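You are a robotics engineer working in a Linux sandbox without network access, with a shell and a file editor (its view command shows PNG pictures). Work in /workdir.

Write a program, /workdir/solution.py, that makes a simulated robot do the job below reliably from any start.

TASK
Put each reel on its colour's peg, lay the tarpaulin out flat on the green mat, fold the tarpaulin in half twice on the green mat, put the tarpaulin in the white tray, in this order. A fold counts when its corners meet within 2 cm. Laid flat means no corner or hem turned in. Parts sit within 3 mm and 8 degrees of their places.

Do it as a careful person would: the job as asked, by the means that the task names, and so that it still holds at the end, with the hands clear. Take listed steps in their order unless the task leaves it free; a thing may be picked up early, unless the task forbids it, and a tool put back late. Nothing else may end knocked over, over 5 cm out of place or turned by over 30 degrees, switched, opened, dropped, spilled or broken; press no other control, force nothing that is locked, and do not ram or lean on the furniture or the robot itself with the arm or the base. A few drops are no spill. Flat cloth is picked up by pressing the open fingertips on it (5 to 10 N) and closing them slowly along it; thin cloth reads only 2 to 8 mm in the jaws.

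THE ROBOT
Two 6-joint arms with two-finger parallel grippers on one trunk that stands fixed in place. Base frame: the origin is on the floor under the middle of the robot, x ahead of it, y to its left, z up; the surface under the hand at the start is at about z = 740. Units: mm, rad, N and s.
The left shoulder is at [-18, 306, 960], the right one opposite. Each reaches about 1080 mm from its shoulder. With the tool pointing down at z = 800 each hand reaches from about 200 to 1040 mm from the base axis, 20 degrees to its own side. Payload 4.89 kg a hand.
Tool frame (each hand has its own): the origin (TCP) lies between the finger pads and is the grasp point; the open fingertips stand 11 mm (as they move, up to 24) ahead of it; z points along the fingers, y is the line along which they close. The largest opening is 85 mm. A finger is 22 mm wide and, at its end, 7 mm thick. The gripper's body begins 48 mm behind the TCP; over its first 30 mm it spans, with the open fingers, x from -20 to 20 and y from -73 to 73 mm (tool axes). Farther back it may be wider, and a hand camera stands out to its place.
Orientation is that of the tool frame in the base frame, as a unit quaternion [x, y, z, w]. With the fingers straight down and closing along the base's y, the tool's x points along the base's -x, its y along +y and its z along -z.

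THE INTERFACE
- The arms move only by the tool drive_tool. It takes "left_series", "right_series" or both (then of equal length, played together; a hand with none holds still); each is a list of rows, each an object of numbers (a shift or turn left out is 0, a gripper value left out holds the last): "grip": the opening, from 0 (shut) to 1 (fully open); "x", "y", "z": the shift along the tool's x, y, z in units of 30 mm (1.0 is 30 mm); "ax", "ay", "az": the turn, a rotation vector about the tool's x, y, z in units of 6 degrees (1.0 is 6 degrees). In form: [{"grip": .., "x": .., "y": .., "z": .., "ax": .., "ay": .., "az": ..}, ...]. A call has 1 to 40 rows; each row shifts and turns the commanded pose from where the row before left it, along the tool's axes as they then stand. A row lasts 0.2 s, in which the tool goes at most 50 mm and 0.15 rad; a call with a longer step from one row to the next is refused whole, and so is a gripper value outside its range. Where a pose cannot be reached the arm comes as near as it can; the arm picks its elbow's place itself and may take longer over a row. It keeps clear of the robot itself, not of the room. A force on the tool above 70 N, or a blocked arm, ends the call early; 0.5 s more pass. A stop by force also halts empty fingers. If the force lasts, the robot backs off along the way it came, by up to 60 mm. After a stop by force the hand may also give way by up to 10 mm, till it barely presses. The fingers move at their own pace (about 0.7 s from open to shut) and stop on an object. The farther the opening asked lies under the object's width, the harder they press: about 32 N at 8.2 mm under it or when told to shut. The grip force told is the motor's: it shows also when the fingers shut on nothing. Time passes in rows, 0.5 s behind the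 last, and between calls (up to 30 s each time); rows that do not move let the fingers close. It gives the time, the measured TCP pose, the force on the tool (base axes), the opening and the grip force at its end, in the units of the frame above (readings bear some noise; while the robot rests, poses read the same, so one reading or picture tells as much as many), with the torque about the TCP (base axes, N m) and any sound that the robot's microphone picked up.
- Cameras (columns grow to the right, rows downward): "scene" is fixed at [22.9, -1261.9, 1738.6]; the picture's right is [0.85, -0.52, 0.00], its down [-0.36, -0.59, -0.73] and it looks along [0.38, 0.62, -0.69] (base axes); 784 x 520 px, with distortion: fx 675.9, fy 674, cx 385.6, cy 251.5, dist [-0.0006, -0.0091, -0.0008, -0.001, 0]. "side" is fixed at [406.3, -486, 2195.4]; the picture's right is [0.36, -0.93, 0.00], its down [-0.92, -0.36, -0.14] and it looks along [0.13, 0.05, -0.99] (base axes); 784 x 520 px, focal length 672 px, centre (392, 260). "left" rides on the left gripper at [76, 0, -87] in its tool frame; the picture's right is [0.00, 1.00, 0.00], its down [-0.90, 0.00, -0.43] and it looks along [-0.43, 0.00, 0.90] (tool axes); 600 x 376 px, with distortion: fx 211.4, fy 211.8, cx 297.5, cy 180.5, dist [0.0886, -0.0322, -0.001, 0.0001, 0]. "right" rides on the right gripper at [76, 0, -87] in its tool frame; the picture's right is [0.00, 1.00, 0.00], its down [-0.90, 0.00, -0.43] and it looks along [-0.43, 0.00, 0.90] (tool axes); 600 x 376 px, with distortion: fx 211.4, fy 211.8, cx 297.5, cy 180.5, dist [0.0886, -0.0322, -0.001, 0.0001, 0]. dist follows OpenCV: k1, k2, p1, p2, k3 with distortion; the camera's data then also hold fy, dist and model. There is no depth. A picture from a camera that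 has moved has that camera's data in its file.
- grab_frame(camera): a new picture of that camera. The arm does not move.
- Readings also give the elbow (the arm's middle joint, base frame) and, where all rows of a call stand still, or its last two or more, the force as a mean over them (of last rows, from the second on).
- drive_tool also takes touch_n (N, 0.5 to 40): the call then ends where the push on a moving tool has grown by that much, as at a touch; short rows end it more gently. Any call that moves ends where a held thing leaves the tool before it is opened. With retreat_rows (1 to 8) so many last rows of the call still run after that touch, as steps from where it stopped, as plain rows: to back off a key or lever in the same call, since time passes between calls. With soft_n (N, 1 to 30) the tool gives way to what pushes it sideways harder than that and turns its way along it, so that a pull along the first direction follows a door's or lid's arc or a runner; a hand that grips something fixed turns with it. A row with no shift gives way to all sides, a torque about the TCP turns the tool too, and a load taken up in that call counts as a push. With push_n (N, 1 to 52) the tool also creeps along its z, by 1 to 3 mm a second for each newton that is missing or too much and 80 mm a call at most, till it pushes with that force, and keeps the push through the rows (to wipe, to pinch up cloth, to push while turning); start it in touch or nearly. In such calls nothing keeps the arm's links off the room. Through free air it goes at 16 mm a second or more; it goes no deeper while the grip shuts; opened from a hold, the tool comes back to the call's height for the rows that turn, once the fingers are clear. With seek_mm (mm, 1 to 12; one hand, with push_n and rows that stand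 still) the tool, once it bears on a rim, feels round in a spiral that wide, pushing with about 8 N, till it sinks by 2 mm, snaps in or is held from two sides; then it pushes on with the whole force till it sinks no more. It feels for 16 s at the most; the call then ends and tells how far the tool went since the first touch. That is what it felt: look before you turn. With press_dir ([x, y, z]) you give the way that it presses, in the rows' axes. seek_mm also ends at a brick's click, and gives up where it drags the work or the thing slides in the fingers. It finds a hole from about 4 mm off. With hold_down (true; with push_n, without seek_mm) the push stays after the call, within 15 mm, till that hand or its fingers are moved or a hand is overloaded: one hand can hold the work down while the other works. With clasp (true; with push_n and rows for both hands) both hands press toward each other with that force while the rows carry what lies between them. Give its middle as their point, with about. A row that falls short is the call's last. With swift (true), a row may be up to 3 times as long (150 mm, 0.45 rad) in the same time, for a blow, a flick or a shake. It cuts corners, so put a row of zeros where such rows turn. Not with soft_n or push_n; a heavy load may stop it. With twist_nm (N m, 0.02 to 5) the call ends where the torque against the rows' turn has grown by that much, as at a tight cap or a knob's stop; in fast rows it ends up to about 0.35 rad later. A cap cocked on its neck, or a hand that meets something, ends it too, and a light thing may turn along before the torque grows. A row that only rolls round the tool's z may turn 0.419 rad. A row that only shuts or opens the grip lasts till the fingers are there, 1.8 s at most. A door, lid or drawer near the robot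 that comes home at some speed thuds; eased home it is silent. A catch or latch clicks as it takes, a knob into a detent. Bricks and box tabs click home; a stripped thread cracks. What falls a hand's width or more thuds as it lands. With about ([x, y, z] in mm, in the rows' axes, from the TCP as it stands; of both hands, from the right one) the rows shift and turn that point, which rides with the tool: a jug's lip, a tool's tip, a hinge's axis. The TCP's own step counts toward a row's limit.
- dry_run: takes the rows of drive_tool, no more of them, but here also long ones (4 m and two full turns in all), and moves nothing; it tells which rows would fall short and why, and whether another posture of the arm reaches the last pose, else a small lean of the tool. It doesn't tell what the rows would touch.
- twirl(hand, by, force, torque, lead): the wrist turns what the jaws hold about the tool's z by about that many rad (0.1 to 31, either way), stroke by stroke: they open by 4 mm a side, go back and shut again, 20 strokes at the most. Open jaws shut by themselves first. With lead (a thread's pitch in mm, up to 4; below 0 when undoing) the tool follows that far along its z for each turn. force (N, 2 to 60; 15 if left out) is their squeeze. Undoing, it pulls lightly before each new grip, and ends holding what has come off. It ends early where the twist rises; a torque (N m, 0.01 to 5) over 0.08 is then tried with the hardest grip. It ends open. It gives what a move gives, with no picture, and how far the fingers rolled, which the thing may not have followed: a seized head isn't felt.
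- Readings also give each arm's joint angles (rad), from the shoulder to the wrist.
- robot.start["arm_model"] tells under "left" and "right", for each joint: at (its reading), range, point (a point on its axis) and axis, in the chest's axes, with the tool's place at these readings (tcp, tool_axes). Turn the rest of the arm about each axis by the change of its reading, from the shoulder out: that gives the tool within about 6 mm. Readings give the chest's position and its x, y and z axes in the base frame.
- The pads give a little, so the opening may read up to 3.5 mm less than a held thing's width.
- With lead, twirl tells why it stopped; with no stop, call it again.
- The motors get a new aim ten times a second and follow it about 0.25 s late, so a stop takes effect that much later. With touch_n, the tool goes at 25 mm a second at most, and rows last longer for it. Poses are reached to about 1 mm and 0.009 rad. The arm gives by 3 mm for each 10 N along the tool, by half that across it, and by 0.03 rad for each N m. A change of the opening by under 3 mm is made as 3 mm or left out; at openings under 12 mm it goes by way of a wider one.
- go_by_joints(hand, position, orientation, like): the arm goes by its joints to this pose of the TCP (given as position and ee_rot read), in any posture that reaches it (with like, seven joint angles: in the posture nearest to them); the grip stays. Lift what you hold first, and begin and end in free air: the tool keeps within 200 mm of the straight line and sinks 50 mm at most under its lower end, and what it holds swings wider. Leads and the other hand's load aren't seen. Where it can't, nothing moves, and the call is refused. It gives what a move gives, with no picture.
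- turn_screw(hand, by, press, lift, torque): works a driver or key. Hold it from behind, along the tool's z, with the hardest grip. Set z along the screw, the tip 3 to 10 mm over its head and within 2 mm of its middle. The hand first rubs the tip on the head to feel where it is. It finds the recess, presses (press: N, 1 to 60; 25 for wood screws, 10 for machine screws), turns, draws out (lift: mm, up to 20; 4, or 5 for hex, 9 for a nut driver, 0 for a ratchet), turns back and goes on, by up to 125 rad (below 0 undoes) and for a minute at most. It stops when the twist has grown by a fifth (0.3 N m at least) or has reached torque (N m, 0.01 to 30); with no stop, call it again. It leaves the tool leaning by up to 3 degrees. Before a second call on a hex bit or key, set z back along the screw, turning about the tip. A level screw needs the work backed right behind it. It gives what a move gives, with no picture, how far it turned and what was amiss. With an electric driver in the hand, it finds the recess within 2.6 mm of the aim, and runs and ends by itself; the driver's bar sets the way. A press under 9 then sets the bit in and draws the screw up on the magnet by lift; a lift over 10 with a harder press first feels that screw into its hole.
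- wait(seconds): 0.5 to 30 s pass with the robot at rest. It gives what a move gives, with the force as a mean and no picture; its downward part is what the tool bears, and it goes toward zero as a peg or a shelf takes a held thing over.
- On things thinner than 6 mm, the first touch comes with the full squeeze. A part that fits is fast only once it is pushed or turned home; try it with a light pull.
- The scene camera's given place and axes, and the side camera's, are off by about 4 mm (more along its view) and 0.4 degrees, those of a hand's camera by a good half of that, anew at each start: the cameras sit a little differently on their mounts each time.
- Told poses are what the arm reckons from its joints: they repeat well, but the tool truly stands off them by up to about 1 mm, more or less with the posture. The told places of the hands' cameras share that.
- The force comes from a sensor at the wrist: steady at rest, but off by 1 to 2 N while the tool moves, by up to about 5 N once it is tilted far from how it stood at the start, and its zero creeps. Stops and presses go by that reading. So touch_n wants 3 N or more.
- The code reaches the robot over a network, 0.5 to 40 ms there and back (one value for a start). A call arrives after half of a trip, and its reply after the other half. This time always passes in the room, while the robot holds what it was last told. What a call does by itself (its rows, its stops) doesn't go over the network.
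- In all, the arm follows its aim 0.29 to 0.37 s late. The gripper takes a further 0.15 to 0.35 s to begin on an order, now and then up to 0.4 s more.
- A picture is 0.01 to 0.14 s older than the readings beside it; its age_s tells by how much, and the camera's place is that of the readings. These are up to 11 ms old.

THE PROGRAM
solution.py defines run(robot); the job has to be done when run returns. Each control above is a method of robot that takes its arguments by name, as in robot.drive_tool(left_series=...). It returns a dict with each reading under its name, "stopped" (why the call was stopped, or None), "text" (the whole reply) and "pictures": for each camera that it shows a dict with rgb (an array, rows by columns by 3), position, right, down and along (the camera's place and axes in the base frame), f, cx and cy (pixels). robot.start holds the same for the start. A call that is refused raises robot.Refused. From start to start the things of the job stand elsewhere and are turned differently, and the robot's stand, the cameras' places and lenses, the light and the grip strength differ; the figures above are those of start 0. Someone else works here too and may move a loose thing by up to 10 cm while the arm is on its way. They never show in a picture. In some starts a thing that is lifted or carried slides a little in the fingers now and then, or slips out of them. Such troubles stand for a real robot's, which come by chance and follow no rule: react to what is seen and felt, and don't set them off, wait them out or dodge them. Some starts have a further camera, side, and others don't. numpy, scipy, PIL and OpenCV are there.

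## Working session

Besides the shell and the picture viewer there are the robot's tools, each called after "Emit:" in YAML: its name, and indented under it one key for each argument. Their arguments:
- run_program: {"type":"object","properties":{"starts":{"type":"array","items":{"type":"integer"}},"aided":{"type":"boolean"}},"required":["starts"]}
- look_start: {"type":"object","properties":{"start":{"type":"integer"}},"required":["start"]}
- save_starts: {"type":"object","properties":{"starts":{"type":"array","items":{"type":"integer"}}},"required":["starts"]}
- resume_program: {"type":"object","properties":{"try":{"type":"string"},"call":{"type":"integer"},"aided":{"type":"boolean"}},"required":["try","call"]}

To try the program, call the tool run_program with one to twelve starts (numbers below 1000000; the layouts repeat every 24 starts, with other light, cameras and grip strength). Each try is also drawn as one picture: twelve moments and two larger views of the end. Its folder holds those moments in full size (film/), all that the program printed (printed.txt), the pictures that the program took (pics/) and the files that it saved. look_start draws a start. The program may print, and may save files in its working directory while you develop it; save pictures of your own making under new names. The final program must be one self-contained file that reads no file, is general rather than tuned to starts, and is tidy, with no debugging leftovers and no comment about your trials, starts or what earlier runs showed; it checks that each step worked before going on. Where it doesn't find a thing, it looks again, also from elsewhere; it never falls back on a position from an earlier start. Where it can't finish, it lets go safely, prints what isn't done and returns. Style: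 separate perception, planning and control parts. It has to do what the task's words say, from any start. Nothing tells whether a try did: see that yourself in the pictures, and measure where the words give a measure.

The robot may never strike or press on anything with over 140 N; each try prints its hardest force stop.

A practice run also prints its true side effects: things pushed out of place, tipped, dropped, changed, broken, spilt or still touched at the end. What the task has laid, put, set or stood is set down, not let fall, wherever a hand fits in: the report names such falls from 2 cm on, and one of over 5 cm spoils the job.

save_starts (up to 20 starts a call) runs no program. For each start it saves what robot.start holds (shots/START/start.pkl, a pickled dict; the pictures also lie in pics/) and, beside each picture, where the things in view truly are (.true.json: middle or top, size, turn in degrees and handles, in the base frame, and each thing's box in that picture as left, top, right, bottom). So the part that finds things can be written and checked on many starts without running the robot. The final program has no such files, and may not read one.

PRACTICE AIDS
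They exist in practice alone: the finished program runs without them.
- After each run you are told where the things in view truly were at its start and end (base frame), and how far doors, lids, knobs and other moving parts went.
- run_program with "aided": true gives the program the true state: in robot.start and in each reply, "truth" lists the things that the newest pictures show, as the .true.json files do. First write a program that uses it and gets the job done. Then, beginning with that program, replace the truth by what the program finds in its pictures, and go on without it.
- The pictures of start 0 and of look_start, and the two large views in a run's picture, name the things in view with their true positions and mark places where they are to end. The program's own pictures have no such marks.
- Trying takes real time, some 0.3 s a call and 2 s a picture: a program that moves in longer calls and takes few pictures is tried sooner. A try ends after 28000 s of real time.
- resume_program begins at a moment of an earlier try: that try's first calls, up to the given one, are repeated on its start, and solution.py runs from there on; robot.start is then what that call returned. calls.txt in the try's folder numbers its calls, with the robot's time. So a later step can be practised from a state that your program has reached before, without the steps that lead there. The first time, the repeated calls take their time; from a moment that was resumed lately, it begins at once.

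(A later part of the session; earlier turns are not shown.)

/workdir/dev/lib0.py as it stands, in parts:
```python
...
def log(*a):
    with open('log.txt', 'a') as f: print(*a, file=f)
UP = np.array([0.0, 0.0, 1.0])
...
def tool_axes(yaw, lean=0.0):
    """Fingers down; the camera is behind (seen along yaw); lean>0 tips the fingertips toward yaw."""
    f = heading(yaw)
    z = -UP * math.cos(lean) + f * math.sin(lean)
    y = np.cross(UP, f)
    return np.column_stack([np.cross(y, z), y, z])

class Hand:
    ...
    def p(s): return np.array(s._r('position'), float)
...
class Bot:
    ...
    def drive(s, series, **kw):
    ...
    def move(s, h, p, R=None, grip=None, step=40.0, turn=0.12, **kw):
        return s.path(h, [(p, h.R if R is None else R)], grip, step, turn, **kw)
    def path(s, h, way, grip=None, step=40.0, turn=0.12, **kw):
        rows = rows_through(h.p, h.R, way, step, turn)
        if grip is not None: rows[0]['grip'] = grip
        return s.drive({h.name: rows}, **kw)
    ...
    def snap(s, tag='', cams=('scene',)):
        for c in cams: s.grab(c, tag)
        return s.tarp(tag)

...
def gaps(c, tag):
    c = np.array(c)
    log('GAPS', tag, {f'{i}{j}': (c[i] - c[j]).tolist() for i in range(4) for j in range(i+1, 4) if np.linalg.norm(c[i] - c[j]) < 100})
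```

```bash
cd /workdir; cat dev/e9.py; echo ------; cat dev/e5.py; echo ------; cat dev/e2.py; echo -----; cat dev/cam0.py; echo ------; cat dev/t2.py; echo -----; cat dev/last.sh; cat dev/zoom.py
```

```text
def run(robot):
    b = Bot(robot)
    L, Rr = b.left, b.right
    c = b.snap('start')
    m, d = mirror_line(c[[0, 3]], c[[1, 2]])
    e = np.cross(d, UP); yaw = math.atan2(e[1], e[0])
    log('line', m, d)
    pl, pr = m + e*112, m - e*112
    b.move(L, [*pl[:2], 900], tool_axes(yaw))
    pinch2(b, dict(left=(pl, leaned(yaw, e*0)), right=(pr, leaned(yaw, e*0.1))), 60, high=150, n=2)
    b.snap('pinched')
    def go(pts, step=20):
        both(b, [tips(dict(left=(pl + d*s + (743 + h)*UP, leaned(yaw, e*0)), right=(pr + d*s + (743 + h)*UP, leaned(yaw, e*.1)))) for s, h in pts], step=step)
        log('grip', b.state['left_grasp_force'], b.state['right_grasp_force'])
    go([(0, 80)])
    b.snap('a')
    go([(0, 165), (70, 170)])
    b.snap('b', ('left', 'right'))
    go([(60, 155), (0, 125), (-130, 8)])
    b.snap('d')
    b.drive({k: [dict(grip=0.4)] for k in ('left', 'right')})
    go([(-150, 70)])
    both(b, [dict(left=(np.array([760, 330, 900]), tool_axes(0)), right=(np.array([560, 50, 900]), tool_axes(0)))], grip=1)
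    c = b.snap('fold1', ('left', 'scene'))
    gaps(c, 'fold1')
    m, d = mirror_line(c[[2, 3]], c[[0, 1]])
    e = np.cross(UP, d); yaw = math.atan2(d[1], d[0])
    pl, pr = m - e*18, m - e*152
    def RL(a=0): return leaned(yaw - math.pi/2, -e*0.12 + d*a)
    def RR(a=0): return leaned(yaw + math.pi/2, e*0.12 + d*a)
    pinch2(b, dict(left=(pl, RL()), right=(pr, RR())), 65, z=744, high=150, n=2)
    b.snap('pinched', ('left', 'right'))
    def go(pts):
        both(b, [tips(dict(left=(pl + d*s + (743 + h)*UP, RL()), right=(pr + d*s + (743 + h)*UP, RR()))) for s, h in pts], step=20)
        log('grip', b.state['left_grasp_force'], b.state['right_grasp_force'])
    go([(0, 60)])
    b.snap('a', ('left',))
    go([(0, 125), (80, 135)])
    b.snap('b', ('left', 'right'))
    go([(70, 120), (0, 85), (-85, 10)])
    b.snap('d', ('left',))
    b.drive({k: [dict(grip=0.4)] for k in ('left', 'right')})
    go([(-105, 70)])
    both(b, [dict(left=(np.array([700, 400, 900]), tool_axes(-math.pi/2)), right=(np.array([500, -200, 950]), tool_axes(0)))], grip=1)
    b.move(L, [720, 230, 880], tool_axes(0, -0.4))
    gaps(b.snap('fold2', ('left', 'scene')), 'fold2')
------
def run(robot):
    b = Bot(robot)
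    L, Rr = b.left, b.right
    M = np.array([710, 290, 0.])
    P = np.array([843, 500, 0.])
    yaw = math.pi/2
    b.move(L, P + 790*UP, tool_axes(yaw), grip=0.8)
    b.move(L, P + 762*UP, tool_axes(yaw))
    b.drive({'left': [dict()]*2}, push_n=5)
    b.snap('pressed', ('left',))
    def slide(pts):
        z = L.p[2]
        b.path(L, [(np.array([x, y, z]), tool_axes(yaw + math.radians(a))) for x, y, a in pts], step=15, push_n=5)
    slide([(843, 420, 0)])
    b.snap('s1', ('scene',))
    slide([(825, 340, -15), (780, 260, -35)])
    b.snap('s2', ('scene',))
    slide([(700, 190, -65), (605, 160, -90)])
    b.snap('s3', ('scene',))
    b.move(L, L.p + 150*UP)
    b.snap('s4', ('scene', 'left'))
------
def run(robot):
    b = Bot(robot)
    L, Rr = b.left, b.right
    tray = [t for t in b.thing('white tray') if 'centre' in t][0]
    T = np.array(tray['centre'])
    b.move(Rr, [500, -450, 1000], tool_axes(0))
    yaw = -math.pi/2
    Rg = tool_axes(yaw)
    for k, col in enumerate(['black', 'green', 'yellow', 'red']):
        b.grab('scene')
        for it in range(3):
            c = np.array(b.thing(col + ' strap reel')[0]['centre'])
            b.move(L, [c[0], c[1], 830], Rg, grip=0.6)
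            b.grab('left')
            c2 = np.array(b.thing(col + ' strap reel')[0]['centre'])
            if np.linalg.norm(c - c2) < 2: break
        b.move(L, [c[0], c[1], 774], Rg)
        b.drive({'left': [dict(grip=0.25)]})
        print('grasp', L.opening, b.state['left_grasp_force'])
        b.move(L, [c[0], c[1], 830], Rg)
        peg = T[:2] + [-125, (k - 1.5) * 49.2]
        b.move(L, [*peg, 830], Rg)
        b.grab('left')
        print(b.thing(col + ' strap reel'))
        b.move(L, [*peg, 818], Rg)
        b.grab('left')
        r = b.move(L, [*peg, 772], Rg, touch_n=5)
        b.grab('left')
        print(b.thing(col + ' strap reel'))
        if L.p[2] > 785:
            r = b.drive({'left': [dict()] * 3}, push_n=5, seek_mm=4)
            print(r['text'][:400])
            print(b.thing(col + ' strap reel'))
        b.drive({'left': [dict(grip=0.45)]})
        b.move(L, [*L.p[:2], 850], Rg)
    b.grab('left')
    b.move(L, [600, 300, 1000], tool_axes(0), grip=1)
    b.grab('scene')
-----
import json, numpy as np, cv2
class View:
    def __init__(s, pic):
        s.rgb = np.asarray(pic['rgb'])
        s.c = np.array(pic['position'], float)
        s.A = np.array([pic['right'], pic['down'], pic['along']], float)
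        s.fx = pic['f']; s.fy = pic.get('fy', pic['f']); s.cx = pic['cx']; s.cy = pic['cy']
        d = pic.get('dist'); s.dist = np.zeros(5) if d is None else np.array(d, float)
    def project(s, P):
        P = np.asarray(P, float)
        q = (P - s.c) @ s.A.T
        z = np.maximum(q[..., 2], 1e-6)
        x, y = q[..., 0] / z, q[..., 1] / z
        k1, k2, p1, p2, k3 = s.dist
        r2 = x*x + y*y
        g = 1 + r2*(k1 + r2*(k2 + r2*k3))
        xd = x*g + 2*p1*x*y + p2*(r2 + 2*x*x)
        yd = y*g + p1*(r2 + 2*y*y) + 2*p2*x*y
        uv = np.stack([s.fx*xd + s.cx, s.fy*yd + s.cy], -1)
        uv[(q[..., 2] < 1) | (r2 > 2.6)] = -1000
        return uv
    def rays(s, uv):
        uv = np.asarray(uv, float).reshape(-1, 1, 2)
        K = np.array([[s.fx, 0, s.cx], [0, s.fy, s.cy], [0, 0, 1]])
        n = cv2.undistortPointsIter(uv, K, s.dist, None, None, (cv2.TERM_CRITERIA_COUNT, 30, 0)).reshape(-1, 2)
        return np.c_[n, np.ones(len(n))] @ s.A
    def on_plane(s, uv, z):
        d = s.rays(uv)
        return s.c + d * ((z - s.c[2]) / d[:, 2])[:, None]
    def ortho(s, c, half, z, res):
        "x up, y left"
        hx, hy = half
        xs = c[0] + hx - np.arange(int(2*hx/res))*res; ys = c[1] + hy - np.arange(int(2*hy/res))*res
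        X, Y = np.meshgrid(xs, ys, indexing='ij')
        uv = s.project(np.stack([X, Y, np.full_like(X, z)], -1)).astype(np.float32)
        return cv2.remap(s.rgb, uv[..., 0], uv[..., 1], cv2.INTER_CUBIC)
def load(f):
    f=f.replace('.png','')
    d = json.load(open(f + '.json')); d['rgb'] = cv2.imread(f + '.png')[:, :, ::-1].copy()
    return View(d)
------
import sys; sys.path.insert(0,'dev')
from cam0 import *
from scipy.optimize import least_squares
from scipy.spatial.transform import Rotation as Rot
from scipy.ndimage import gaussian_filter1d
def rim(v,c,z,r0,r1):
    a=np.arange(72)*np.pi/36; r=np.arange(r0,r1,0.2)
    P=np.stack([c[0]+np.outer(np.cos(a),r),c[1]+np.outer(np.sin(a),r),np.full((72,len(r)),z)],-1)
    uv=v.project(P).astype(np.float32)
    g=cv2.remap(v.rgb.astype(np.float32),uv[...,0],uv[...,1],cv2.INTER_CUBIC).min(2)
    d=gaussian_filter1d(g,3,axis=1,order=1)
    k=d.argmax(1)
    return P[np.arange(72),k,:2],uv[np.arange(72),k]
obs=[];V=[]
for n in ['004','006','008','010']:
    v=load(f'runs/003_start4/pics/{n}_left');V.append(v)
    for k in range(4):
        c=np.array([588,-45+(k-1.5)*49.5])
        for it in range(2):
            P,uv=rim(v,c,745,12,24)
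            s=least_squares(lambda x:np.linalg.norm(P-x[:2],axis=1)-x[2],[*c,18],loss='cauchy',f_scale=.2)
            c=s.x[:2]
        ok=abs(s.fun)<.5
        print(n,k,s.x.round(2),ok.sum(),s.fun[ok].std().round(2))
        obs.append((len(V)-1,k,uv[ok]))
def res(x,zfree):
    out=[]
    for i,k,uv in obs:
        v=V[i]; c0,A0=v.c,v.A
        v.c=c0+x[:3]@A0; v.A=Rot.from_rotvec(x[3:6]/200).as_matrix()@A0
        P=v.on_plane(uv,x[14])[:,:2]; v.c,v.A=c0,A0
        out.append(np.linalg.norm(P-x[6+2*k:8+2*k],axis=1)-x[15])
    return np.concatenate(out+[x[:3]/20,x[3:6]/10,[(x[14]-745)*(0.01 if zfree else 10)]])
for zf in (1,0):
    x0=np.r_[np.zeros(6),np.array([[588,-45+(k-1.5)*49.5] for k in range(4)]).ravel(),745,18]
    s=least_squares(res,x0,args=(zf,)); print(s.x.round(2),s.fun.std())
-----
#!/bin/bash
cd /workdir; date; r=$(ls -d runs/* | tail -1); grep -v grab $r/log.txt | cut -c1-230 | grep -v "${DROP:-drive.*{} real}"; python3 dev/crop.py $(basename $r) "$@"
import cv2,numpy as np,sys,glob
# zoom.py run cols scale x0 y0 w h pics...
r=sorted(glob.glob(f'/workdir/runs/{sys.argv[1]}*'))[-1]; cols=int(sys.argv[2]); s=float(sys.argv[3]); x,y,w,h=map(int,sys.argv[4:8])
ims=[]
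for n in sys.argv[8:]:
    f=glob.glob(f'{r}/pics/{n}*.png')[0]
    im=cv2.convertScaleAbs(cv2.resize(cv2.imread(f)[y:y+h,x:x+w],None,fx=s,fy=s,interpolation=cv2.INTER_CUBIC),alpha=1.6)
    cv2.putText(im,n,(4,16),0,0.5,(0,255,255),1); ims.append(im)
while len(ims)%cols: ims.append(np.zeros_like(ims[0]))
cv2.imwrite('/workdir/dev/o.jpg',np.vstack([np.hstack(ims[i:i+cols]) for i in range(0,len(ims),cols)]),[1,90])
```

```bash
cd /workdir; ls start0/pics shots/4 shots/4/pics runs/011_start4 runs/011_start4/pics; cat shots/4/pics/*scene.true.json | head -c 5000; cat dev/crop.py
```

```text
runs/011_start4:
calls.txt
film
film.png
log.txt
pics
printed.txt
solution.py

runs/011_start4/pics:
091_left.json
091_left.png
092_scene.json
092_scene.png
099_scene.json
099_scene.png
101_scene.json
101_scene.png
103_left.json
103_left.png
104_right.json
104_right.png
107_scene.json
107_scene.png
111_left.json
111_left.png
112_scene.json
112_scene.png
117_left.json
117_left.png
118_right.json
118_right.png
120_left.json
120_left.png
122_left.json
122_left.png
123_right.json
123_right.png
126_left.json
126_left.png
132_left.json
132_left.png
133_scene.json
133_scene.png

shots/4:
pics
start.pkl

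shots/4/pics:
000_left.json
000_left.png
000_left.true.json
000_right.json
000_right.png
000_right.true.json
000_scene.json
000_scene.png
000_scene.true.json
000_side.json
000_side.png
000_side.true.json

start0/pics:
000_left.json
000_left.png
000_right.json
000_right.png
000_scene.json
000_scene.png
000_side.json
000_side.png
{"time_s": 0.0, "things": [{"name": "red strap reel", "centre": [800.0, 205.0, 755.0], "size": [29.0, 29.0, 26.0], "yaw": 14.0, "tilt": 0, "foot_top_z": [742.0, 768.0], "box": [288, 322, 311, 348]}, {"name": "yellow strap reel", "centre": [726.0, 212.0, 755.0], "size": [29.0, 29.0, 26.0], "yaw": -153.0, "tilt": 0, "foot_top_z": [742.0, 768.0], "box": [317, 282, 339, 308]}, {"name": "green strap reel", "centre": [841.0, 105.0, 755.0], "size": [29.0, 29.0, 26.0], "yaw": 78.0, "tilt": 0, "foot_top_z": [742.0, 768.0], "box": [209, 319, 234, 346]}, {"name": "black strap reel", "centre": [631.0, 281.0, 755.0], "size": [29.0, 29.0, 26.0], "yaw": 128.0, "tilt": 0, "foot_top_z": [742.0, 768.0], "box": [389, 247, 409, 273]}, {"name": "tarpaulin", "centre": [714.0, 602.0, 741.0], "corners": [[541.0, 741.0, 739.0], [532.0, 471.0, 744.0], [893.0, 472.0, 743.0], [901.0, 741.0, 738.0]], "top_z": 745.0, "own_corners": [[901.0, 741.0, 738.0], [541.0, 741.0, 739.0], [532.0, 471.0, 744.0], [893.0, 472.0, 743.0]], "lies_open": 1.0, "box": [455, 257, 721, 522]}, {"name": "green mat", "top": [710.0, 290.0, 742.0], "size": [410.0, 330.0], "yaw": -90.0}, {"name": "white tray", "top": [753.0, -45.0, 745.0], "size": [198.0, 242.0], "yaw": -90.0}, {"name": "white tray", "centre": [715.0, -45.0, 758.0], "size": [210.0, 330.0, 36.0], "yaw": -90.0, "tilt": 0, "foot_top_z": [740.0, 776.0], "box": [54, 132, 293, 347]}, {"name": "spare servo", "centre": [632.0, -205.0, 750.0], "size":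 [54.0, 41.0, 20.0], "yaw": -82.0, "tilt": 0, "foot_top_z": [740.0, 760.0], "box": [108, 145, 144, 174]}, {"name": "bearing packet", "centre": [740.0, -205.0, 749.0], "size": [56.0, 38.0, 18.0], "yaw": -96.0, "tilt": 0, "foot_top_z": [740.0, 758.0], "box": [62, 190, 109, 227]}, {"name": "spares box left front ear", "centre": [625.0, -287.0, 741.0], "handles": [[602.0, -298.0, 741.0]], "moves": "turns", "axis": [0.0, 1.0, 0.0], "pivot": [654.0, -286.0, 741.0], "now": -0.0, "shut_open": [90.0, 0.0], "box": [67, 129, 109, 162]}, {"name": "spares box left side", "centre": [714.0, -287.0, 741.0], "moves": "turns", "axis": [1.0, 0.0, 0.0], "pivot": [714.0, -314.0, 741.0], "now": -0.0, "shut_open": [90.0, 0.0], "box": [18, 152, 93, 216]}, {"name": "spares box left back ear", "centre": [802.0, -287.0, 741.0], "handles": [[825.0, -298.0, 741.0]], "moves": "turns", "axis": [0.0, -1.0, 0.0], "pivot": [774.0, -286.0, 741.0], "now": 0.0, "shut_open": [90.0, 0.0], "box": [-6, 205, 45, 242]}, {"name": "spares box front wall", "centre": [625.0, -400.0, 741.0], "moves": "turns", "axis": [0.0, 1.0, 0.0], "pivot": [652.0, -400.0, 741.0], "now": -0.0, "shut_open": [90.0, 0.0], "box": [-14, 99, 88, 151]}, {"name": "spares box wall top", "centre": [595.0, -400.0, 741.0], "moves": "turns", "axis": [0.0, 1.0, 0.0], "pivot": [598.0, -400.0, 741.0], "now": -0.0, "shut_open": [90.0, 0.0], "box": [9, 99, 87, 129]}, {"name": "spares box inner wall", "centre": [566.0, -400.0, 741.0], "handles": [[547.0, -400.0, 741.0]], "moves": "turns", "axis": [0.0, 1.0, 0.0], "pivot": [593.0, -400.0, 741.0], "now": -0.0, "shut_open": [90.0, 0.0], "box": [10, 80, 105, 128]}]}import sys,glob,os,cv2,numpy as np
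sys.path.insert(0,'/workdir/dev')
from cam0 import load
# crop.py run cols size x y [names]: hand pictures whole; fixed cameras cropped round the point
r=sorted(glob.glob(f'/workdir/runs/{sys.argv[1]}*'))[-1]; cols=int(sys.argv[2]); W=int(sys.argv[3]); P=np.array([float(sys.argv[4]),float(sys.argv[5]),770])
fs=sorted(glob.glob(r+'/pics/*.png'))
if len(sys.argv)>6:
    lo,hi=map(int,sys.argv[6].split('-')); fs=[f for f in fs if lo<=int(os.path.basename(f).split('_')[0])<=hi]
if len(sys.argv)>7: fs=[f for f in fs if any(k in os.path.basename(f) for k in sys.argv[7].split(','))]
H=W*3//4; ims=[]
for f in fs:
    v=load(f); im=v.rgb[:,:,::-1]
    if 'sce' in f or 'side' in f:
        u=v.project(P[None])[0]; s=v.fx/np.linalg.norm(v.c-P)*620/W
    else: u=np.array([300,188]); s=500/W
    im=cv2.warpAffine(im,np.array([[s,0,u[0]-s*W/2],[0,s,u[1]-s*H/2]]),(W,H),flags=cv2.WARP_INVERSE_MAP|cv2.INTER_CUBIC)
    im=cv2.convertScaleAbs(im,alpha=1.4)
    cv2.putText(im,os.path.basename(f)[:-4],(4,16),0,0.5,(0,255,255),1); ims.append(im)
while len(ims)%cols: ims.append(np.zeros_like(ims[0]))
cv2.imwrite('/workdir/dev/o.jpg',np.vstack([np.hstack(ims[i:i+cols]) for i in range(0,len(ims),cols)]),[1,90])
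```

View /workdir/start0/pics/000_scene.png

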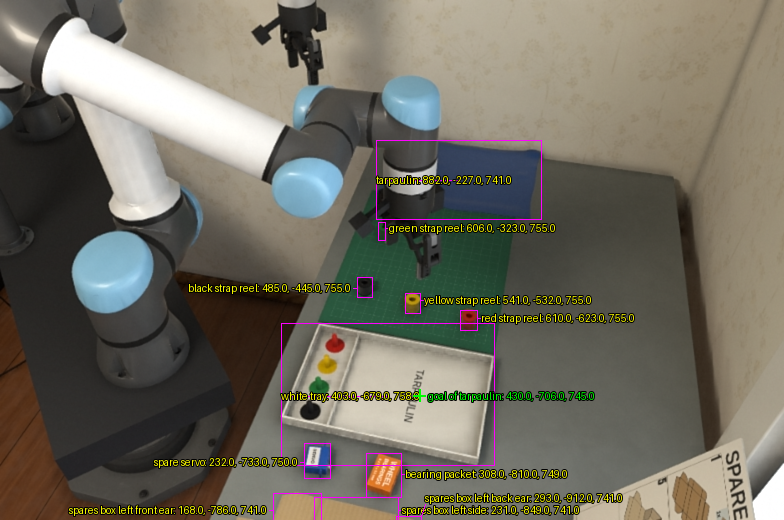

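View /workdir/dev/m_scene0.jpg

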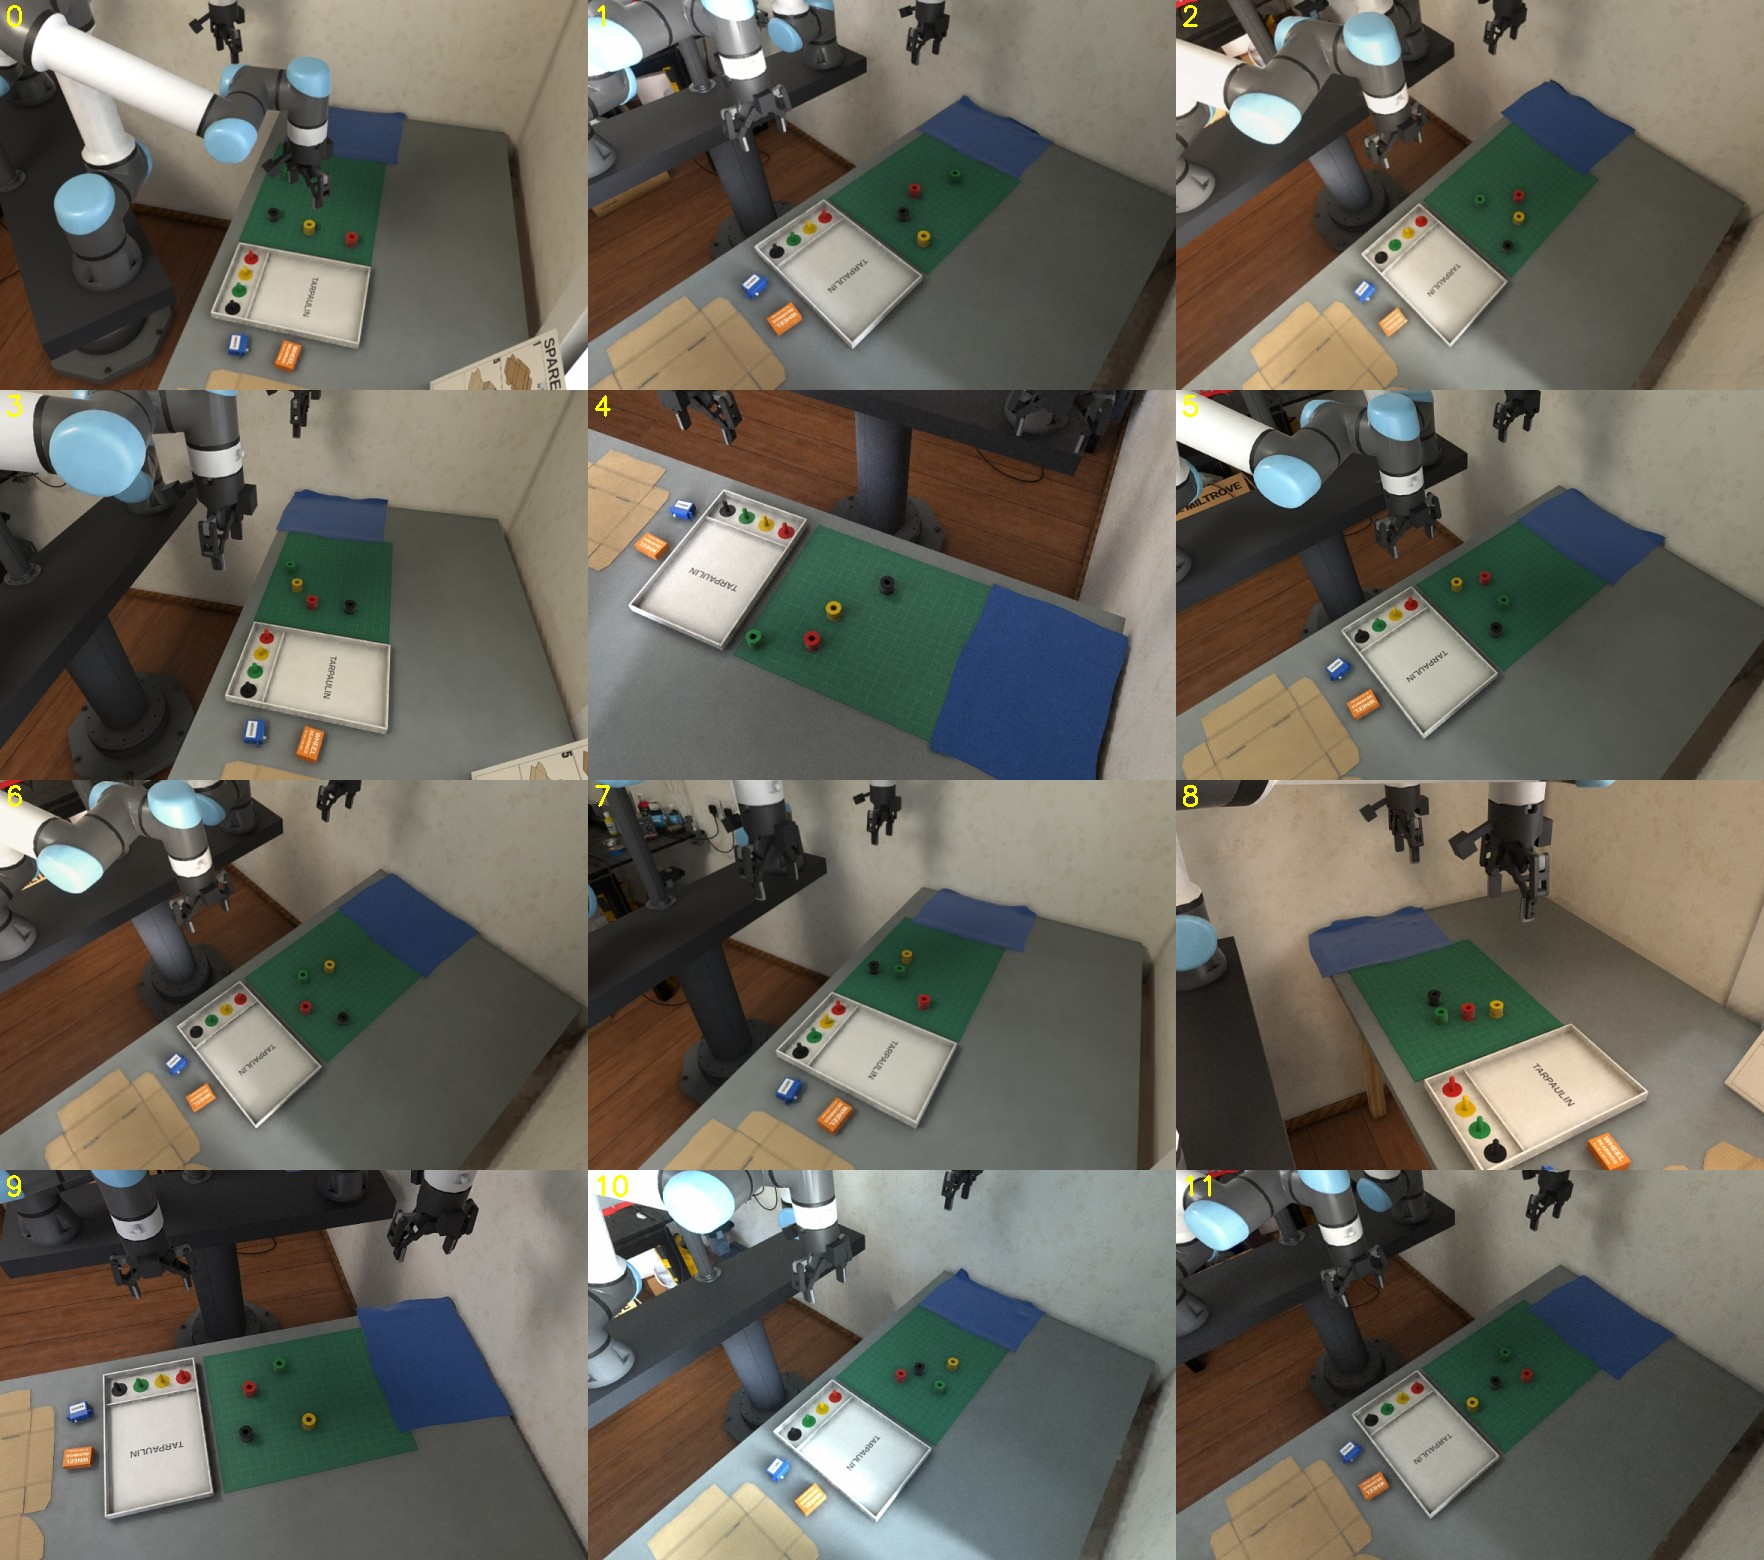

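```bash
cd /workdir; python3 dev/crop.py 011 4 440 700 290; grep -E "TARP|GAPS|pinch|grip" runs/011_start4/log.txt | cut -c1-200; cp dev/o.jpg dev/o2.jpg; python3 dev/crop.py 009 4 440 700 290; grep -E "TARP|GAPS|pinch|grip" runs/009_start4/log.txt | cut -c1-200
```

```text
TARP start [690.0, 298.0, 743.0] [[848.0, 126.0, 743.0], [809.0, 485.0, 743.0], [540.0, 463.0, 744.0], [579.0, 108.0, 743.0]] top 745.0 open 1.0 {}
pinch opening 4.0 2.6
  [grab scene pinched real 3.2s]
TARP pinched [691.0, 296.0, 745.0] [[849.0, 157.0, 743.0], [811.0, 455.0, 743.0], [541.0, 431.0, 744.0], [579.0, 136.0, 743.0]] top 775.0 open 0.86 {}
grip 13.7 6.7
TARP a [691.0, 294.0, 772.0] [[844.0, 194.0, 743.0], [817.0, 407.0, 743.0], [547.0, 395.0, 744.0], [576.0, 174.0, 743.0]] top 849.0 open 0.63 {}
grip 14.6 7.6
TARP b [685.0, 355.0, 849.0] [[824.0, 373.0, 762.0], [816.0, 383.0, 766.0], [550.0, 335.0, 763.0], [562.0, 333.0, 767.0]] top 942.0 open 0.09 {}
grip 14.7 8.7
TARP d [698.0, 227.0, 746.0] [[834.0, 320.0, 743.0], [823.0, 326.0, 743.0], [554.0, 303.0, 745.0], [566.0, 290.0, 743.0]] top 782.0 open 0.48 {}
grip 0.1 0.2
TARP fold1 [699.0, 226.0, 744.0] [[834.0, 321.0, 743.0], [824.0, 327.0, 743.0], [555.0, 303.0, 745.0], [567.0, 291.0, 743.0]] top 760.0 open 0.53 {}
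GAPS fold1 {'01': [10.0, -6.0, 0.0], '23': [-12.0, 12.0, 2.0]}
pinch opening 3.6 3.6
  [grab left pinched real 2.3s]
  [grab right pinched real 1.5s]
TARP pinched [700.0, 228.0, 747.0] [[798.0, 327.0, 743.0], [784.0, 332.0, 743.0], [587.0, 307.0, 744.0], [595.0, 293.0, 743.0]] top 774.0 open 0.4 {}
grip 35.6 35.6
TARP a [700.0, 228.0, 771.0] [[767.0, 326.0, 743.0], [753.0, 330.0, 743.0], [613.0, 310.0, 745.0], [622.0, 295.0, 743.0]] top 827.0 open 0.31 {}
grip 35.7 35.9
TARP b [776.0, 235.0, 836.0] [[768.0, 323.0, 769.0], [784.0, 329.0, 786.0], [752.0, 327.0, 773.0], [765.0, 307.0, 770.0]] top 905.0 open 0.08 {}
grip 35.9 36.1
TARP d [656.0, 224.0, 750.0] [[715.0, 317.0, 744.0], [700.0, 323.0, 744.0], [696.0, 321.0, 743.0], [711.0, 298.0, 744.0]] top 783.0 open 0.22 {}
grip 0.1 0.0
TARP fold2 [650.0, 223.0, 746.0] [[714.0, 316.0, 743.0], [698.0, 322.0, 744.0], [695.0, 321.0, 743.0], [710.0, 298.0, 744.0]] top 766.0 open 0.28 {}
GAPS fold2 {'01': [16.0, -6.0, -1.0], '02': [19.0, -5.0, 0.0], '03': [4.0, 18.0, -1.0], '12': [3.0, 1.0, 1.0], '13': [-12.0, 24.0, 0.0], '23': [-15.0, 23.0, -1.0]}
TARP start [690.0, 298.0, 743.0] [[848.0, 126.0, 743.0], [809.0, 485.0, 743.0], [540.0, 463.0, 744.0], [579.0, 108.0, 743.0]] top 745.0 open 1.0 {}
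pinch opening 2.6 3.3
  [grab left pinched real 1.9s]
  [grab right pinched real 1.3s]
  [grab scene pinched real 2.0s]
TARP pinched [689.0, 297.0, 744.0] [[845.0, 143.0, 743.0], [806.0, 467.0, 743.0], [537.0, 437.0, 744.0], [575.0, 130.0, 743.0]] top 764.0 open 0.92 {}
TARP a [687.0, 293.0, 767.0] [[843.0, 176.0, 743.0], [806.0, 427.0, 743.0], [537.0, 399.0, 744.0], [574.0, 160.0, 743.0]] top 834.0 open 0.71 {}
TARP b [684.0, 353.0, 850.0] [[832.0, 359.0, 762.0], [811.0, 361.0, 765.0], [541.0, 367.0, 778.0], [564.0, 337.0, 762.0]] top 943.0 open 0.09 {}
TARP c [686.0, 324.0, 801.0] [[831.0, 367.0, 743.0], [809.0, 370.0, 743.0], [542.0, 342.0, 743.0], [562.0, 346.0, 743.0]] top 887.0 open 0.17 {}
TARP d [691.0, 244.0, 745.0] [[832.0, 342.0, 743.0], [811.0, 343.0, 743.0], [543.0, 311.0, 745.0], [563.0, 319.0, 743.0]] top 766.0 open 0.51 {}
TARP open [691.0, 244.0, 744.0] [[832.0, 342.0, 743.0], [811.0, 343.0, 743.0], [543.0, 312.0, 745.0], [563.0, 319.0, 743.0]] top 758.0 open 0.53 {}
TARP end [691.0, 244.0, 744.0] [[832.0, 342.0, 743.0], [811.0, 343.0, 743.0], [543.0, 312.0, 745.0], [563.0, 319.0, 743.0]] top 758.0 open 0.53 {}
```

View /workdir/dev/o2.jpg

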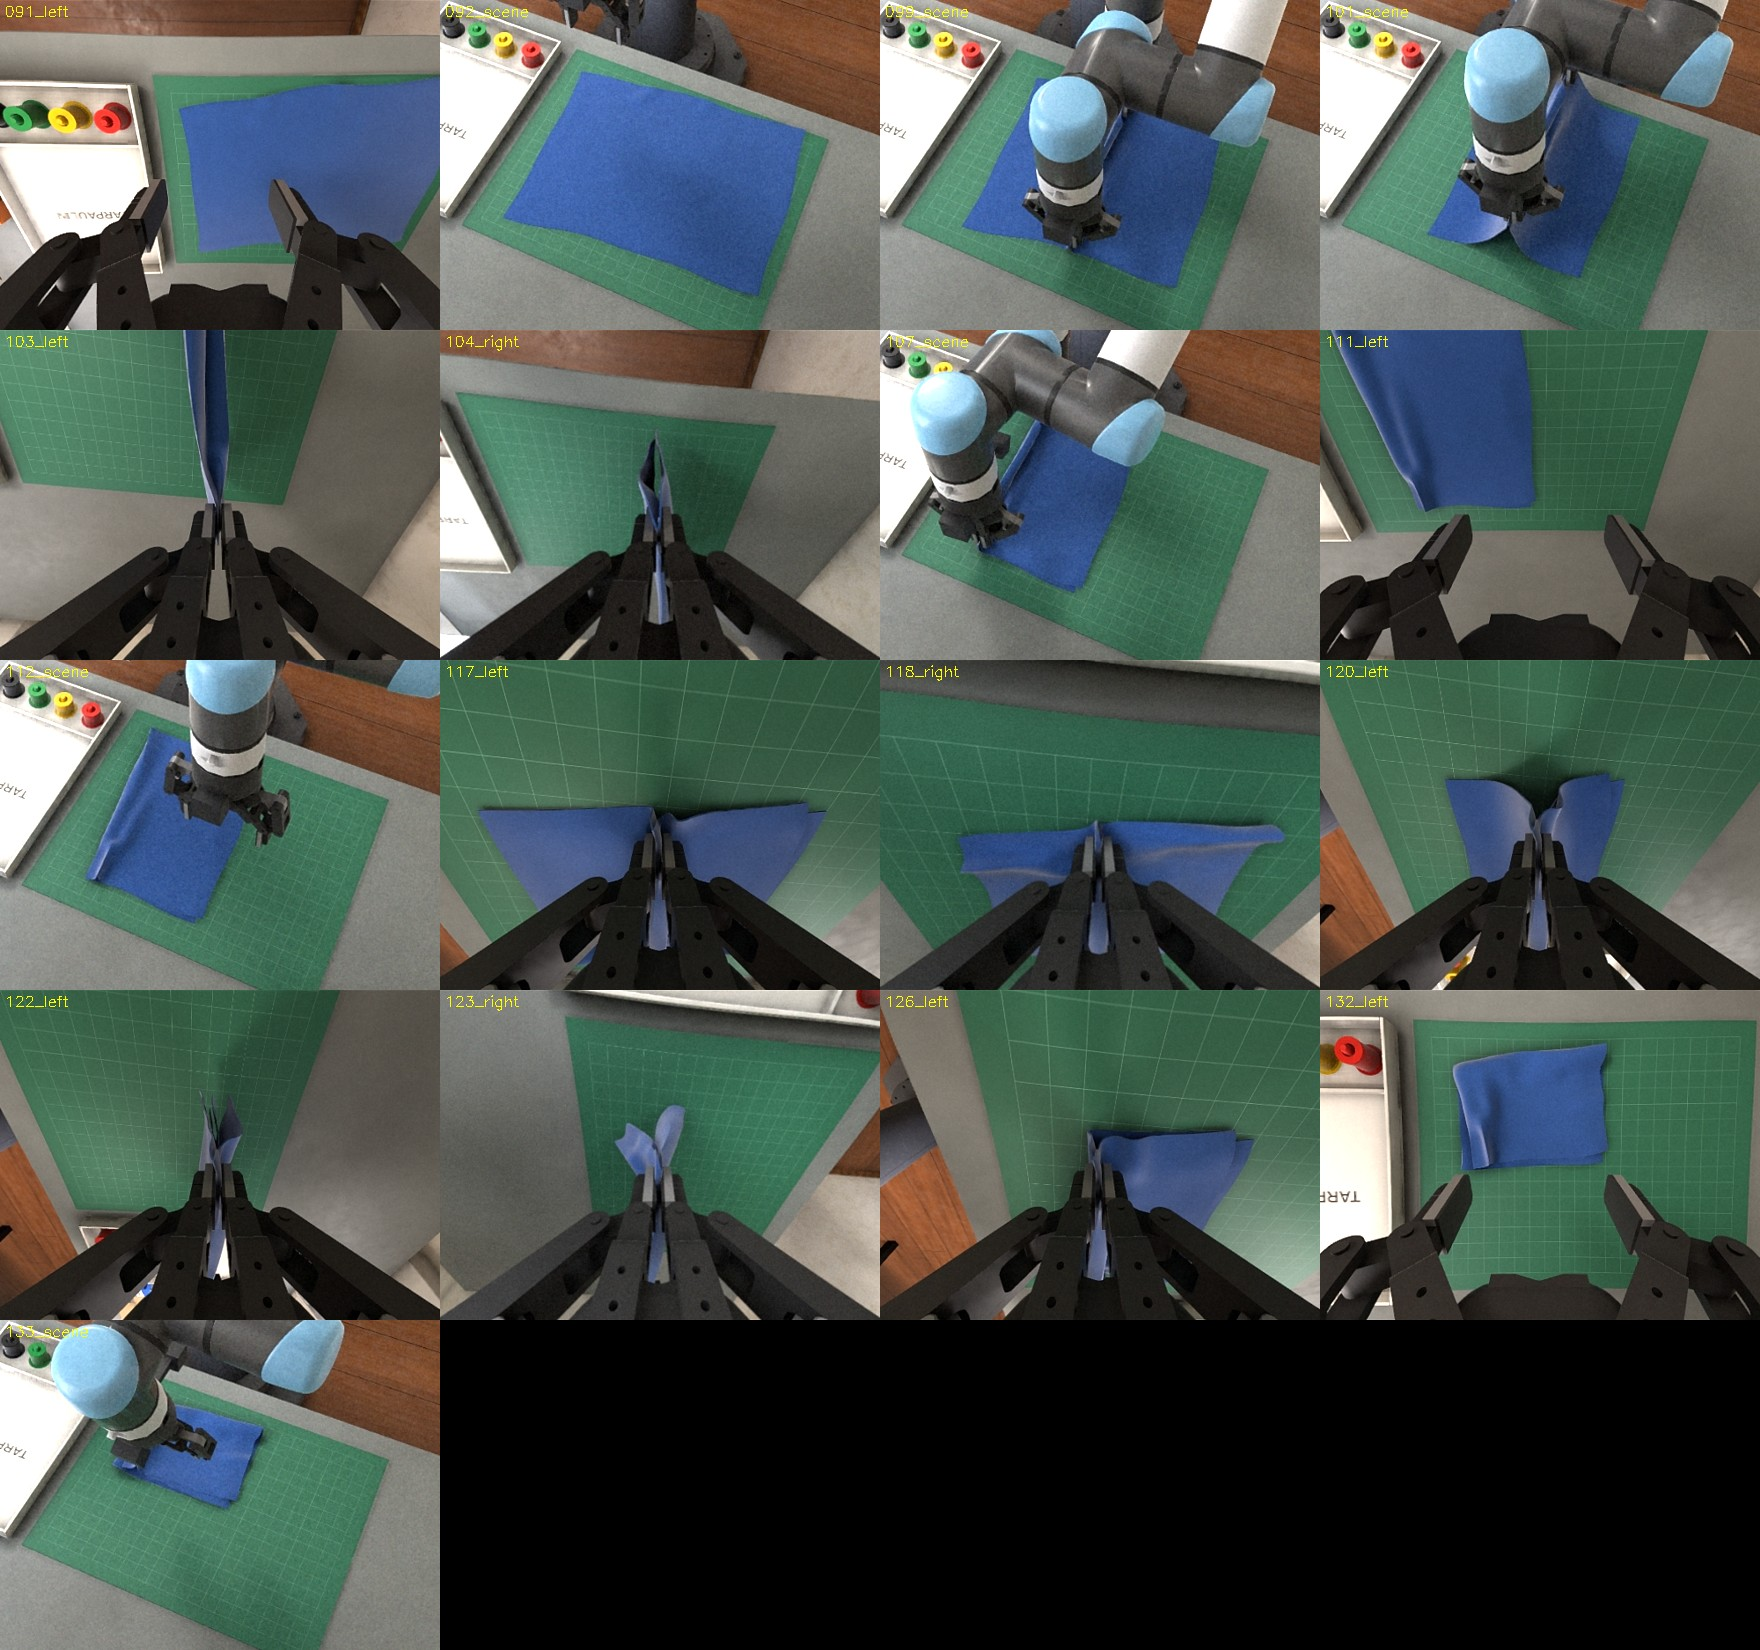

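```bash
cd /workdir; tail -8 runs/009_start4/calls.txt | cut -c1-150; grep drive runs/009_start4/log.txt | tail -3 | cut -c1-250; cat > dev/e10.py <<'EOF'
def run(robot):
    b = Bot(robot)
    L, Rr = b.left, b.right
    c = b.snap('start')
    R = tool_axes(0)
    b.move(Rr, [450, -250, 950], tool_axes(0))
    def drag(P, dv, push=None, z=None):
        P = np.array([P[0], P[1], 742 + 24.2])
        b.path(L, [(P + 40*UP, R), (P + 7*UP, R)], grip=0)
        kw = {}
        if push:
            b.drive({'left': [dict()]*5}, push_n=push); kw = dict(push_n=push)
        else:
            b.move(L, P + (z - 742)*UP, step=3)
        log('DRAG', dv, push, z, 'tip', L.p[2] - 24.2, L.F)
        b.move(L, L.p + [dv[0], dv[1], 0], step=5, **kw)
        log('   tip', L.p[2] - 24.2, L.F)
        b.move(L, L.p + 40*UP)
        c = b.snap('after')
        gaps(c, '')
    drag((770, 300), (12, 0), z=745.5)
    drag((770, 300), (12, 0), z=744.5)
    drag((770, 300), (12, 0), z=743.5)
    drag((770, 300), (12, 0), push=1.5)
    drag((770, 300), (12, 0), push=4)
    drag((770, 300), (0, 12), push=2)
    drag((770, 300), (-12, -12), push=12)
EOF
cat dev/lib0.py dev/e10.py > solution.py
```

```text
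93 106.0 s grab_frame
94 107.4 s drive_tool
95 107.4 s grab_frame
96 107.4 s grab_frame
97 108.9 s drive_tool
98 111.5 s drive_tool
99 111.5 s grab_frame
100 111.5 s grab_frame
  [drive 1 rows {} real 9.5s clock 107.4]  ('left', [815.5, 179.8, 775.2], [-0.7, 1.1, -0.4], 33.7) ('right', [587.3, 163.2, 775.2], [-0.3, 0.3, 0.1], 34.0)
  [drive 4 rows {} real 5.6s clock 108.9]  ('left', [816.1, 163.6, 837.0], [-0.7, 1.2, -0.8], 33.7) ('right', [588.2, 146.9, 836.5], [-0.6, -0.2, -0.1], 34.0)
  [drive 10 rows {} real 5.3s clock 111.5]  ('left', [700.9, 250.5, 950.7], [-0.4, 0.6, -0.7], 85.1) ('right', [499.6, -200.6, 949.8], [-0.4, 0.1, -0.4], 85.1)
```

Emit:
resume_program:
  try: "009_start4"
  call: 100
  aided: true

```text
start 4: the program ran to its end; ended at 145 s after 37 calls; force stops 0; side effects: none; picture: runs/012_start4/film.png
truly, at the start (base frame, mm): red strap reel middle [800.0, 205.0, 755.0], turned 14.0 degrees; yellow strap reel middle [726.0, 212.0, 755.0], turned -153.0 degrees; green strap reel middle [841.0, 105.0, 755.0], turned 78.0 degrees; black strap reel middle [631.0, 281.0, 755.0], turned 128.0 degrees; tarpaulin middle [714.0, 602.0, 741.0], its own corners [[901.0, 741.0, 738.0], [541.0, 741.0, 739.0], [532.0, 471.0, 744.0], [893.0, 472.0, 743.0]], 100% lying open; green mat top [710.0, 290.0, 742.0], turned -90.0 degrees; white tray top [753.0, -45.0, 745.0], turned -90.0 degrees; white tray middle [715.0, -45.0, 758.0], turned -90.0 degrees; spare servo middle [632.0, -205.0, 750.0], turned -82.0 degrees; bearing packet middle [740.0, -205.0, 749.0], turned -96.0 degrees; spares box left front ear middle [625.0, -287.0, 741.0], turned to -0.0 degrees (shut 90.0, open 0.0); spares box left side middle [714.0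, -287.0, 741.0], turned to -0.0 degrees (shut 90.0, open 0.0); spares box left back ear middle [802.0, -287.0, 741.0], turned to 0.0 degrees (shut 90.0, open 0.0); spares box front wall middle [625.0, -400.0, 741.0], turned to -0.0 degrees (shut 90.0, open 0.0); spares box wall top middle [595.0, -400.0, 741.0], turned to -0.0 degrees (shut 90.0, open 0.0); spares box inner wall middle [566.0, -400.0, 741.0], turned to -0.0 degrees (shut 90.0, open 0.0)
truly, at the end (base frame, mm): red strap reel middle [590.0, 29.0, 758.0], turned 14.0 degrees; yellow strap reel middle [590.0, -21.0, 758.0], turned -153.0 degrees; green strap reel middle [590.0, -69.0, 758.0], turned 78.0 degrees; black strap reel middle [590.0, -119.0, 758.0], turned 128.0 degrees; tarpaulin middle [703.0, 248.0, 744.0], its own corners [[847.0, 340.0, 743.0], [827.0, 342.0, 743.0], [560.0, 323.0, 745.0], [580.0, 330.0, 743.0]], 53% lying open; green mat top [710.0, 290.0, 742.0], turned -90.0 degrees; white tray top [753.0, -45.0, 745.0], turned -90.0 degrees; spare servo middle [632.0, -205.0, 750.0], turned -82.0 degrees; spares box left front ear middle [625.0, -287.0, 741.0], turned to -0.0 degrees (shut 90.0, open 0.0); spares box inner wall middle [566.0, -400.0, 741.0], turned to -0.0 degrees (shut 90.0, open 0.0); spares box wall top middle [595.0, -400.0, 741.0], turned to -0.0 degrees (shut 90.0, open 0.0); spares box front wall middle [625.0, -400.0, 741.0], turned to -0.0 degrees (shut 90.0, open 0.0); spares box left side middle [714.0, -287.0, 741.0], turned to -0.0 degrees (shut 90.0, open 0.0); white tray middle [715.0, -45.0, 758.0], turned -90.0 degrees; bearing packet middle [740.0, -205.0, 749.0], turned -96.0 degrees; spares box middle [714.0, -400.0, 741.0], turned -90.0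 degrees
truly, parts that move: spares box left front ear turns from 90 (shut) to 0 (open) degrees: -0 at the start, -0 to -0 on the way, -0 at the end; spares box left side turns from 90 (shut) to 0 (open) degrees: -0 at the start, -0 to -0 on the way, -0 at the end; spares box left back ear turns from 90 (shut) to 0 (open) degrees: 0 at the start, 0 to 0 on the way, 0 at the end; spares box front wall turns from 90 (shut) to 0 (open) degrees: -0 at the start, -0 to -0 on the way, -0 at the end; spares box wall top turns from 90 (shut) to 0 (open) degrees: -0 at the start, -0 to -0 on the way, -0 at the end; spares box inner wall turns from 90 (shut) to 0 (open) degrees: -0 at the start, -0 to -0 on the way, -0 at the end
```

```bash
cd /workdir; r=$(ls -d runs/* | tail -1); grep -E "TARP|GAPS|DRAG|tip" $r/log.txt | cut -c1-200
```

```text
TARP start [691.0, 244.0, 744.0] [[832.0, 342.0, 743.0], [811.0, 343.0, 743.0], [543.0, 312.0, 745.0], [563.0, 319.0, 743.0]] top 758.0 open 0.53 {}
DRAG (12, 0) None 745.5 tip 746.1999999999999 [-0.9  0.7 -0.3]
   tip 745.1999999999999 [-0.6  0.9 -0.4]
TARP after [691.0, 244.0, 744.0] [[832.0, 342.0, 743.0], [811.0, 343.0, 743.0], [543.0, 312.0, 745.0], [563.0, 319.0, 743.0]] top 758.0 open 0.53 {}
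GAPS  {'01': [21.0, -1.0, 0.0], '23': [-20.0, -7.0, 2.0]}
DRAG (12, 0) None 744.5 tip 744.6999999999999 [-0.4  0.9 -0.7]
   tip 743.9 [-1.2  0.7 -0.4]
TARP after [693.0, 244.0, 744.0] [[834.0, 342.0, 743.0], [813.0, 343.0, 743.0], [544.0, 313.0, 745.0], [565.0, 321.0, 743.0]] top 758.0 open 0.53 {}
GAPS  {'01': [21.0, -1.0, 0.0], '23': [-21.0, -8.0, 2.0]}
DRAG (12, 0) None 743.5 tip 744.0 [-0.8  0.7  0. ]
   tip 744.0 [-1.7  0.2 -0.1]
TARP after [699.0, 246.0, 744.0] [[843.0, 341.0, 743.0], [822.0, 342.0, 743.0], [553.0, 318.0, 745.0], [573.0, 325.0, 743.0]] top 758.0 open 0.53 {}
GAPS  {'01': [21.0, -1.0, 0.0], '23': [-20.0, -7.0, 2.0]}
DRAG (12, 0) 1.5 None tip 745.0999999999999 [-0.1  0.3  0.1]
   tip 743.5 [-1.6  0.9  1. ]
TARP after [701.0, 246.0, 744.0] [[845.0, 340.0, 743.0], [825.0, 342.0, 743.0], [555.0, 320.0, 745.0], [576.0, 326.0, 743.0]] top 758.0 open 0.52 {}
GAPS  {'01': [20.0, -2.0, 0.0], '23': [-21.0, -6.0, 2.0]}
DRAG (12, 0) 4 None tip 743.5 [-1.3  0.5  4.8]
   tip 743.3 [-2.6  0.7  4.5]
TARP after [711.0, 247.0, 744.0] [[857.0, 338.0, 743.0], [836.0, 341.0, 743.0], [567.0, 324.0, 745.0], [587.0, 331.0, 743.0]] top 758.0 open 0.53 {}
GAPS  {'01': [21.0, -3.0, 0.0], '23': [-20.0, -7.0, 2.0]}
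DRAG (0, 12) 2 None tip 744.8 [-0.5 -0.1  0.2]
   tip 743.5 [-0.4 -1.2  1.4]
TARP after [713.0, 256.0, 744.0] [[856.0, 350.0, 743.0], [835.0, 352.0, 743.0], [566.0, 328.0, 745.0], [586.0, 335.0, 743.0]] top 758.0 open 0.53 {}
GAPS  {'01': [21.0, -2.0, 0.0], '23': [-20.0, -7.0, 2.0]}
DRAG (-12, -12) 12 None tip 743.0999999999999 [-1.2 -0.5 12. ]
   tip 743.1999999999999 [ 1.4  2.6 10. ]
TARP after [703.0, 248.0, 744.0] [[847.0, 340.0, 743.0], [827.0, 342.0, 743.0], [560.0, 323.0, 745.0], [580.0, 330.0, 743.0]] top 758.0 open 0.53 {}
GAPS  {'01': [20.0, -2.0, 0.0], '23': [-20.0, -7.0, 2.0]}
```

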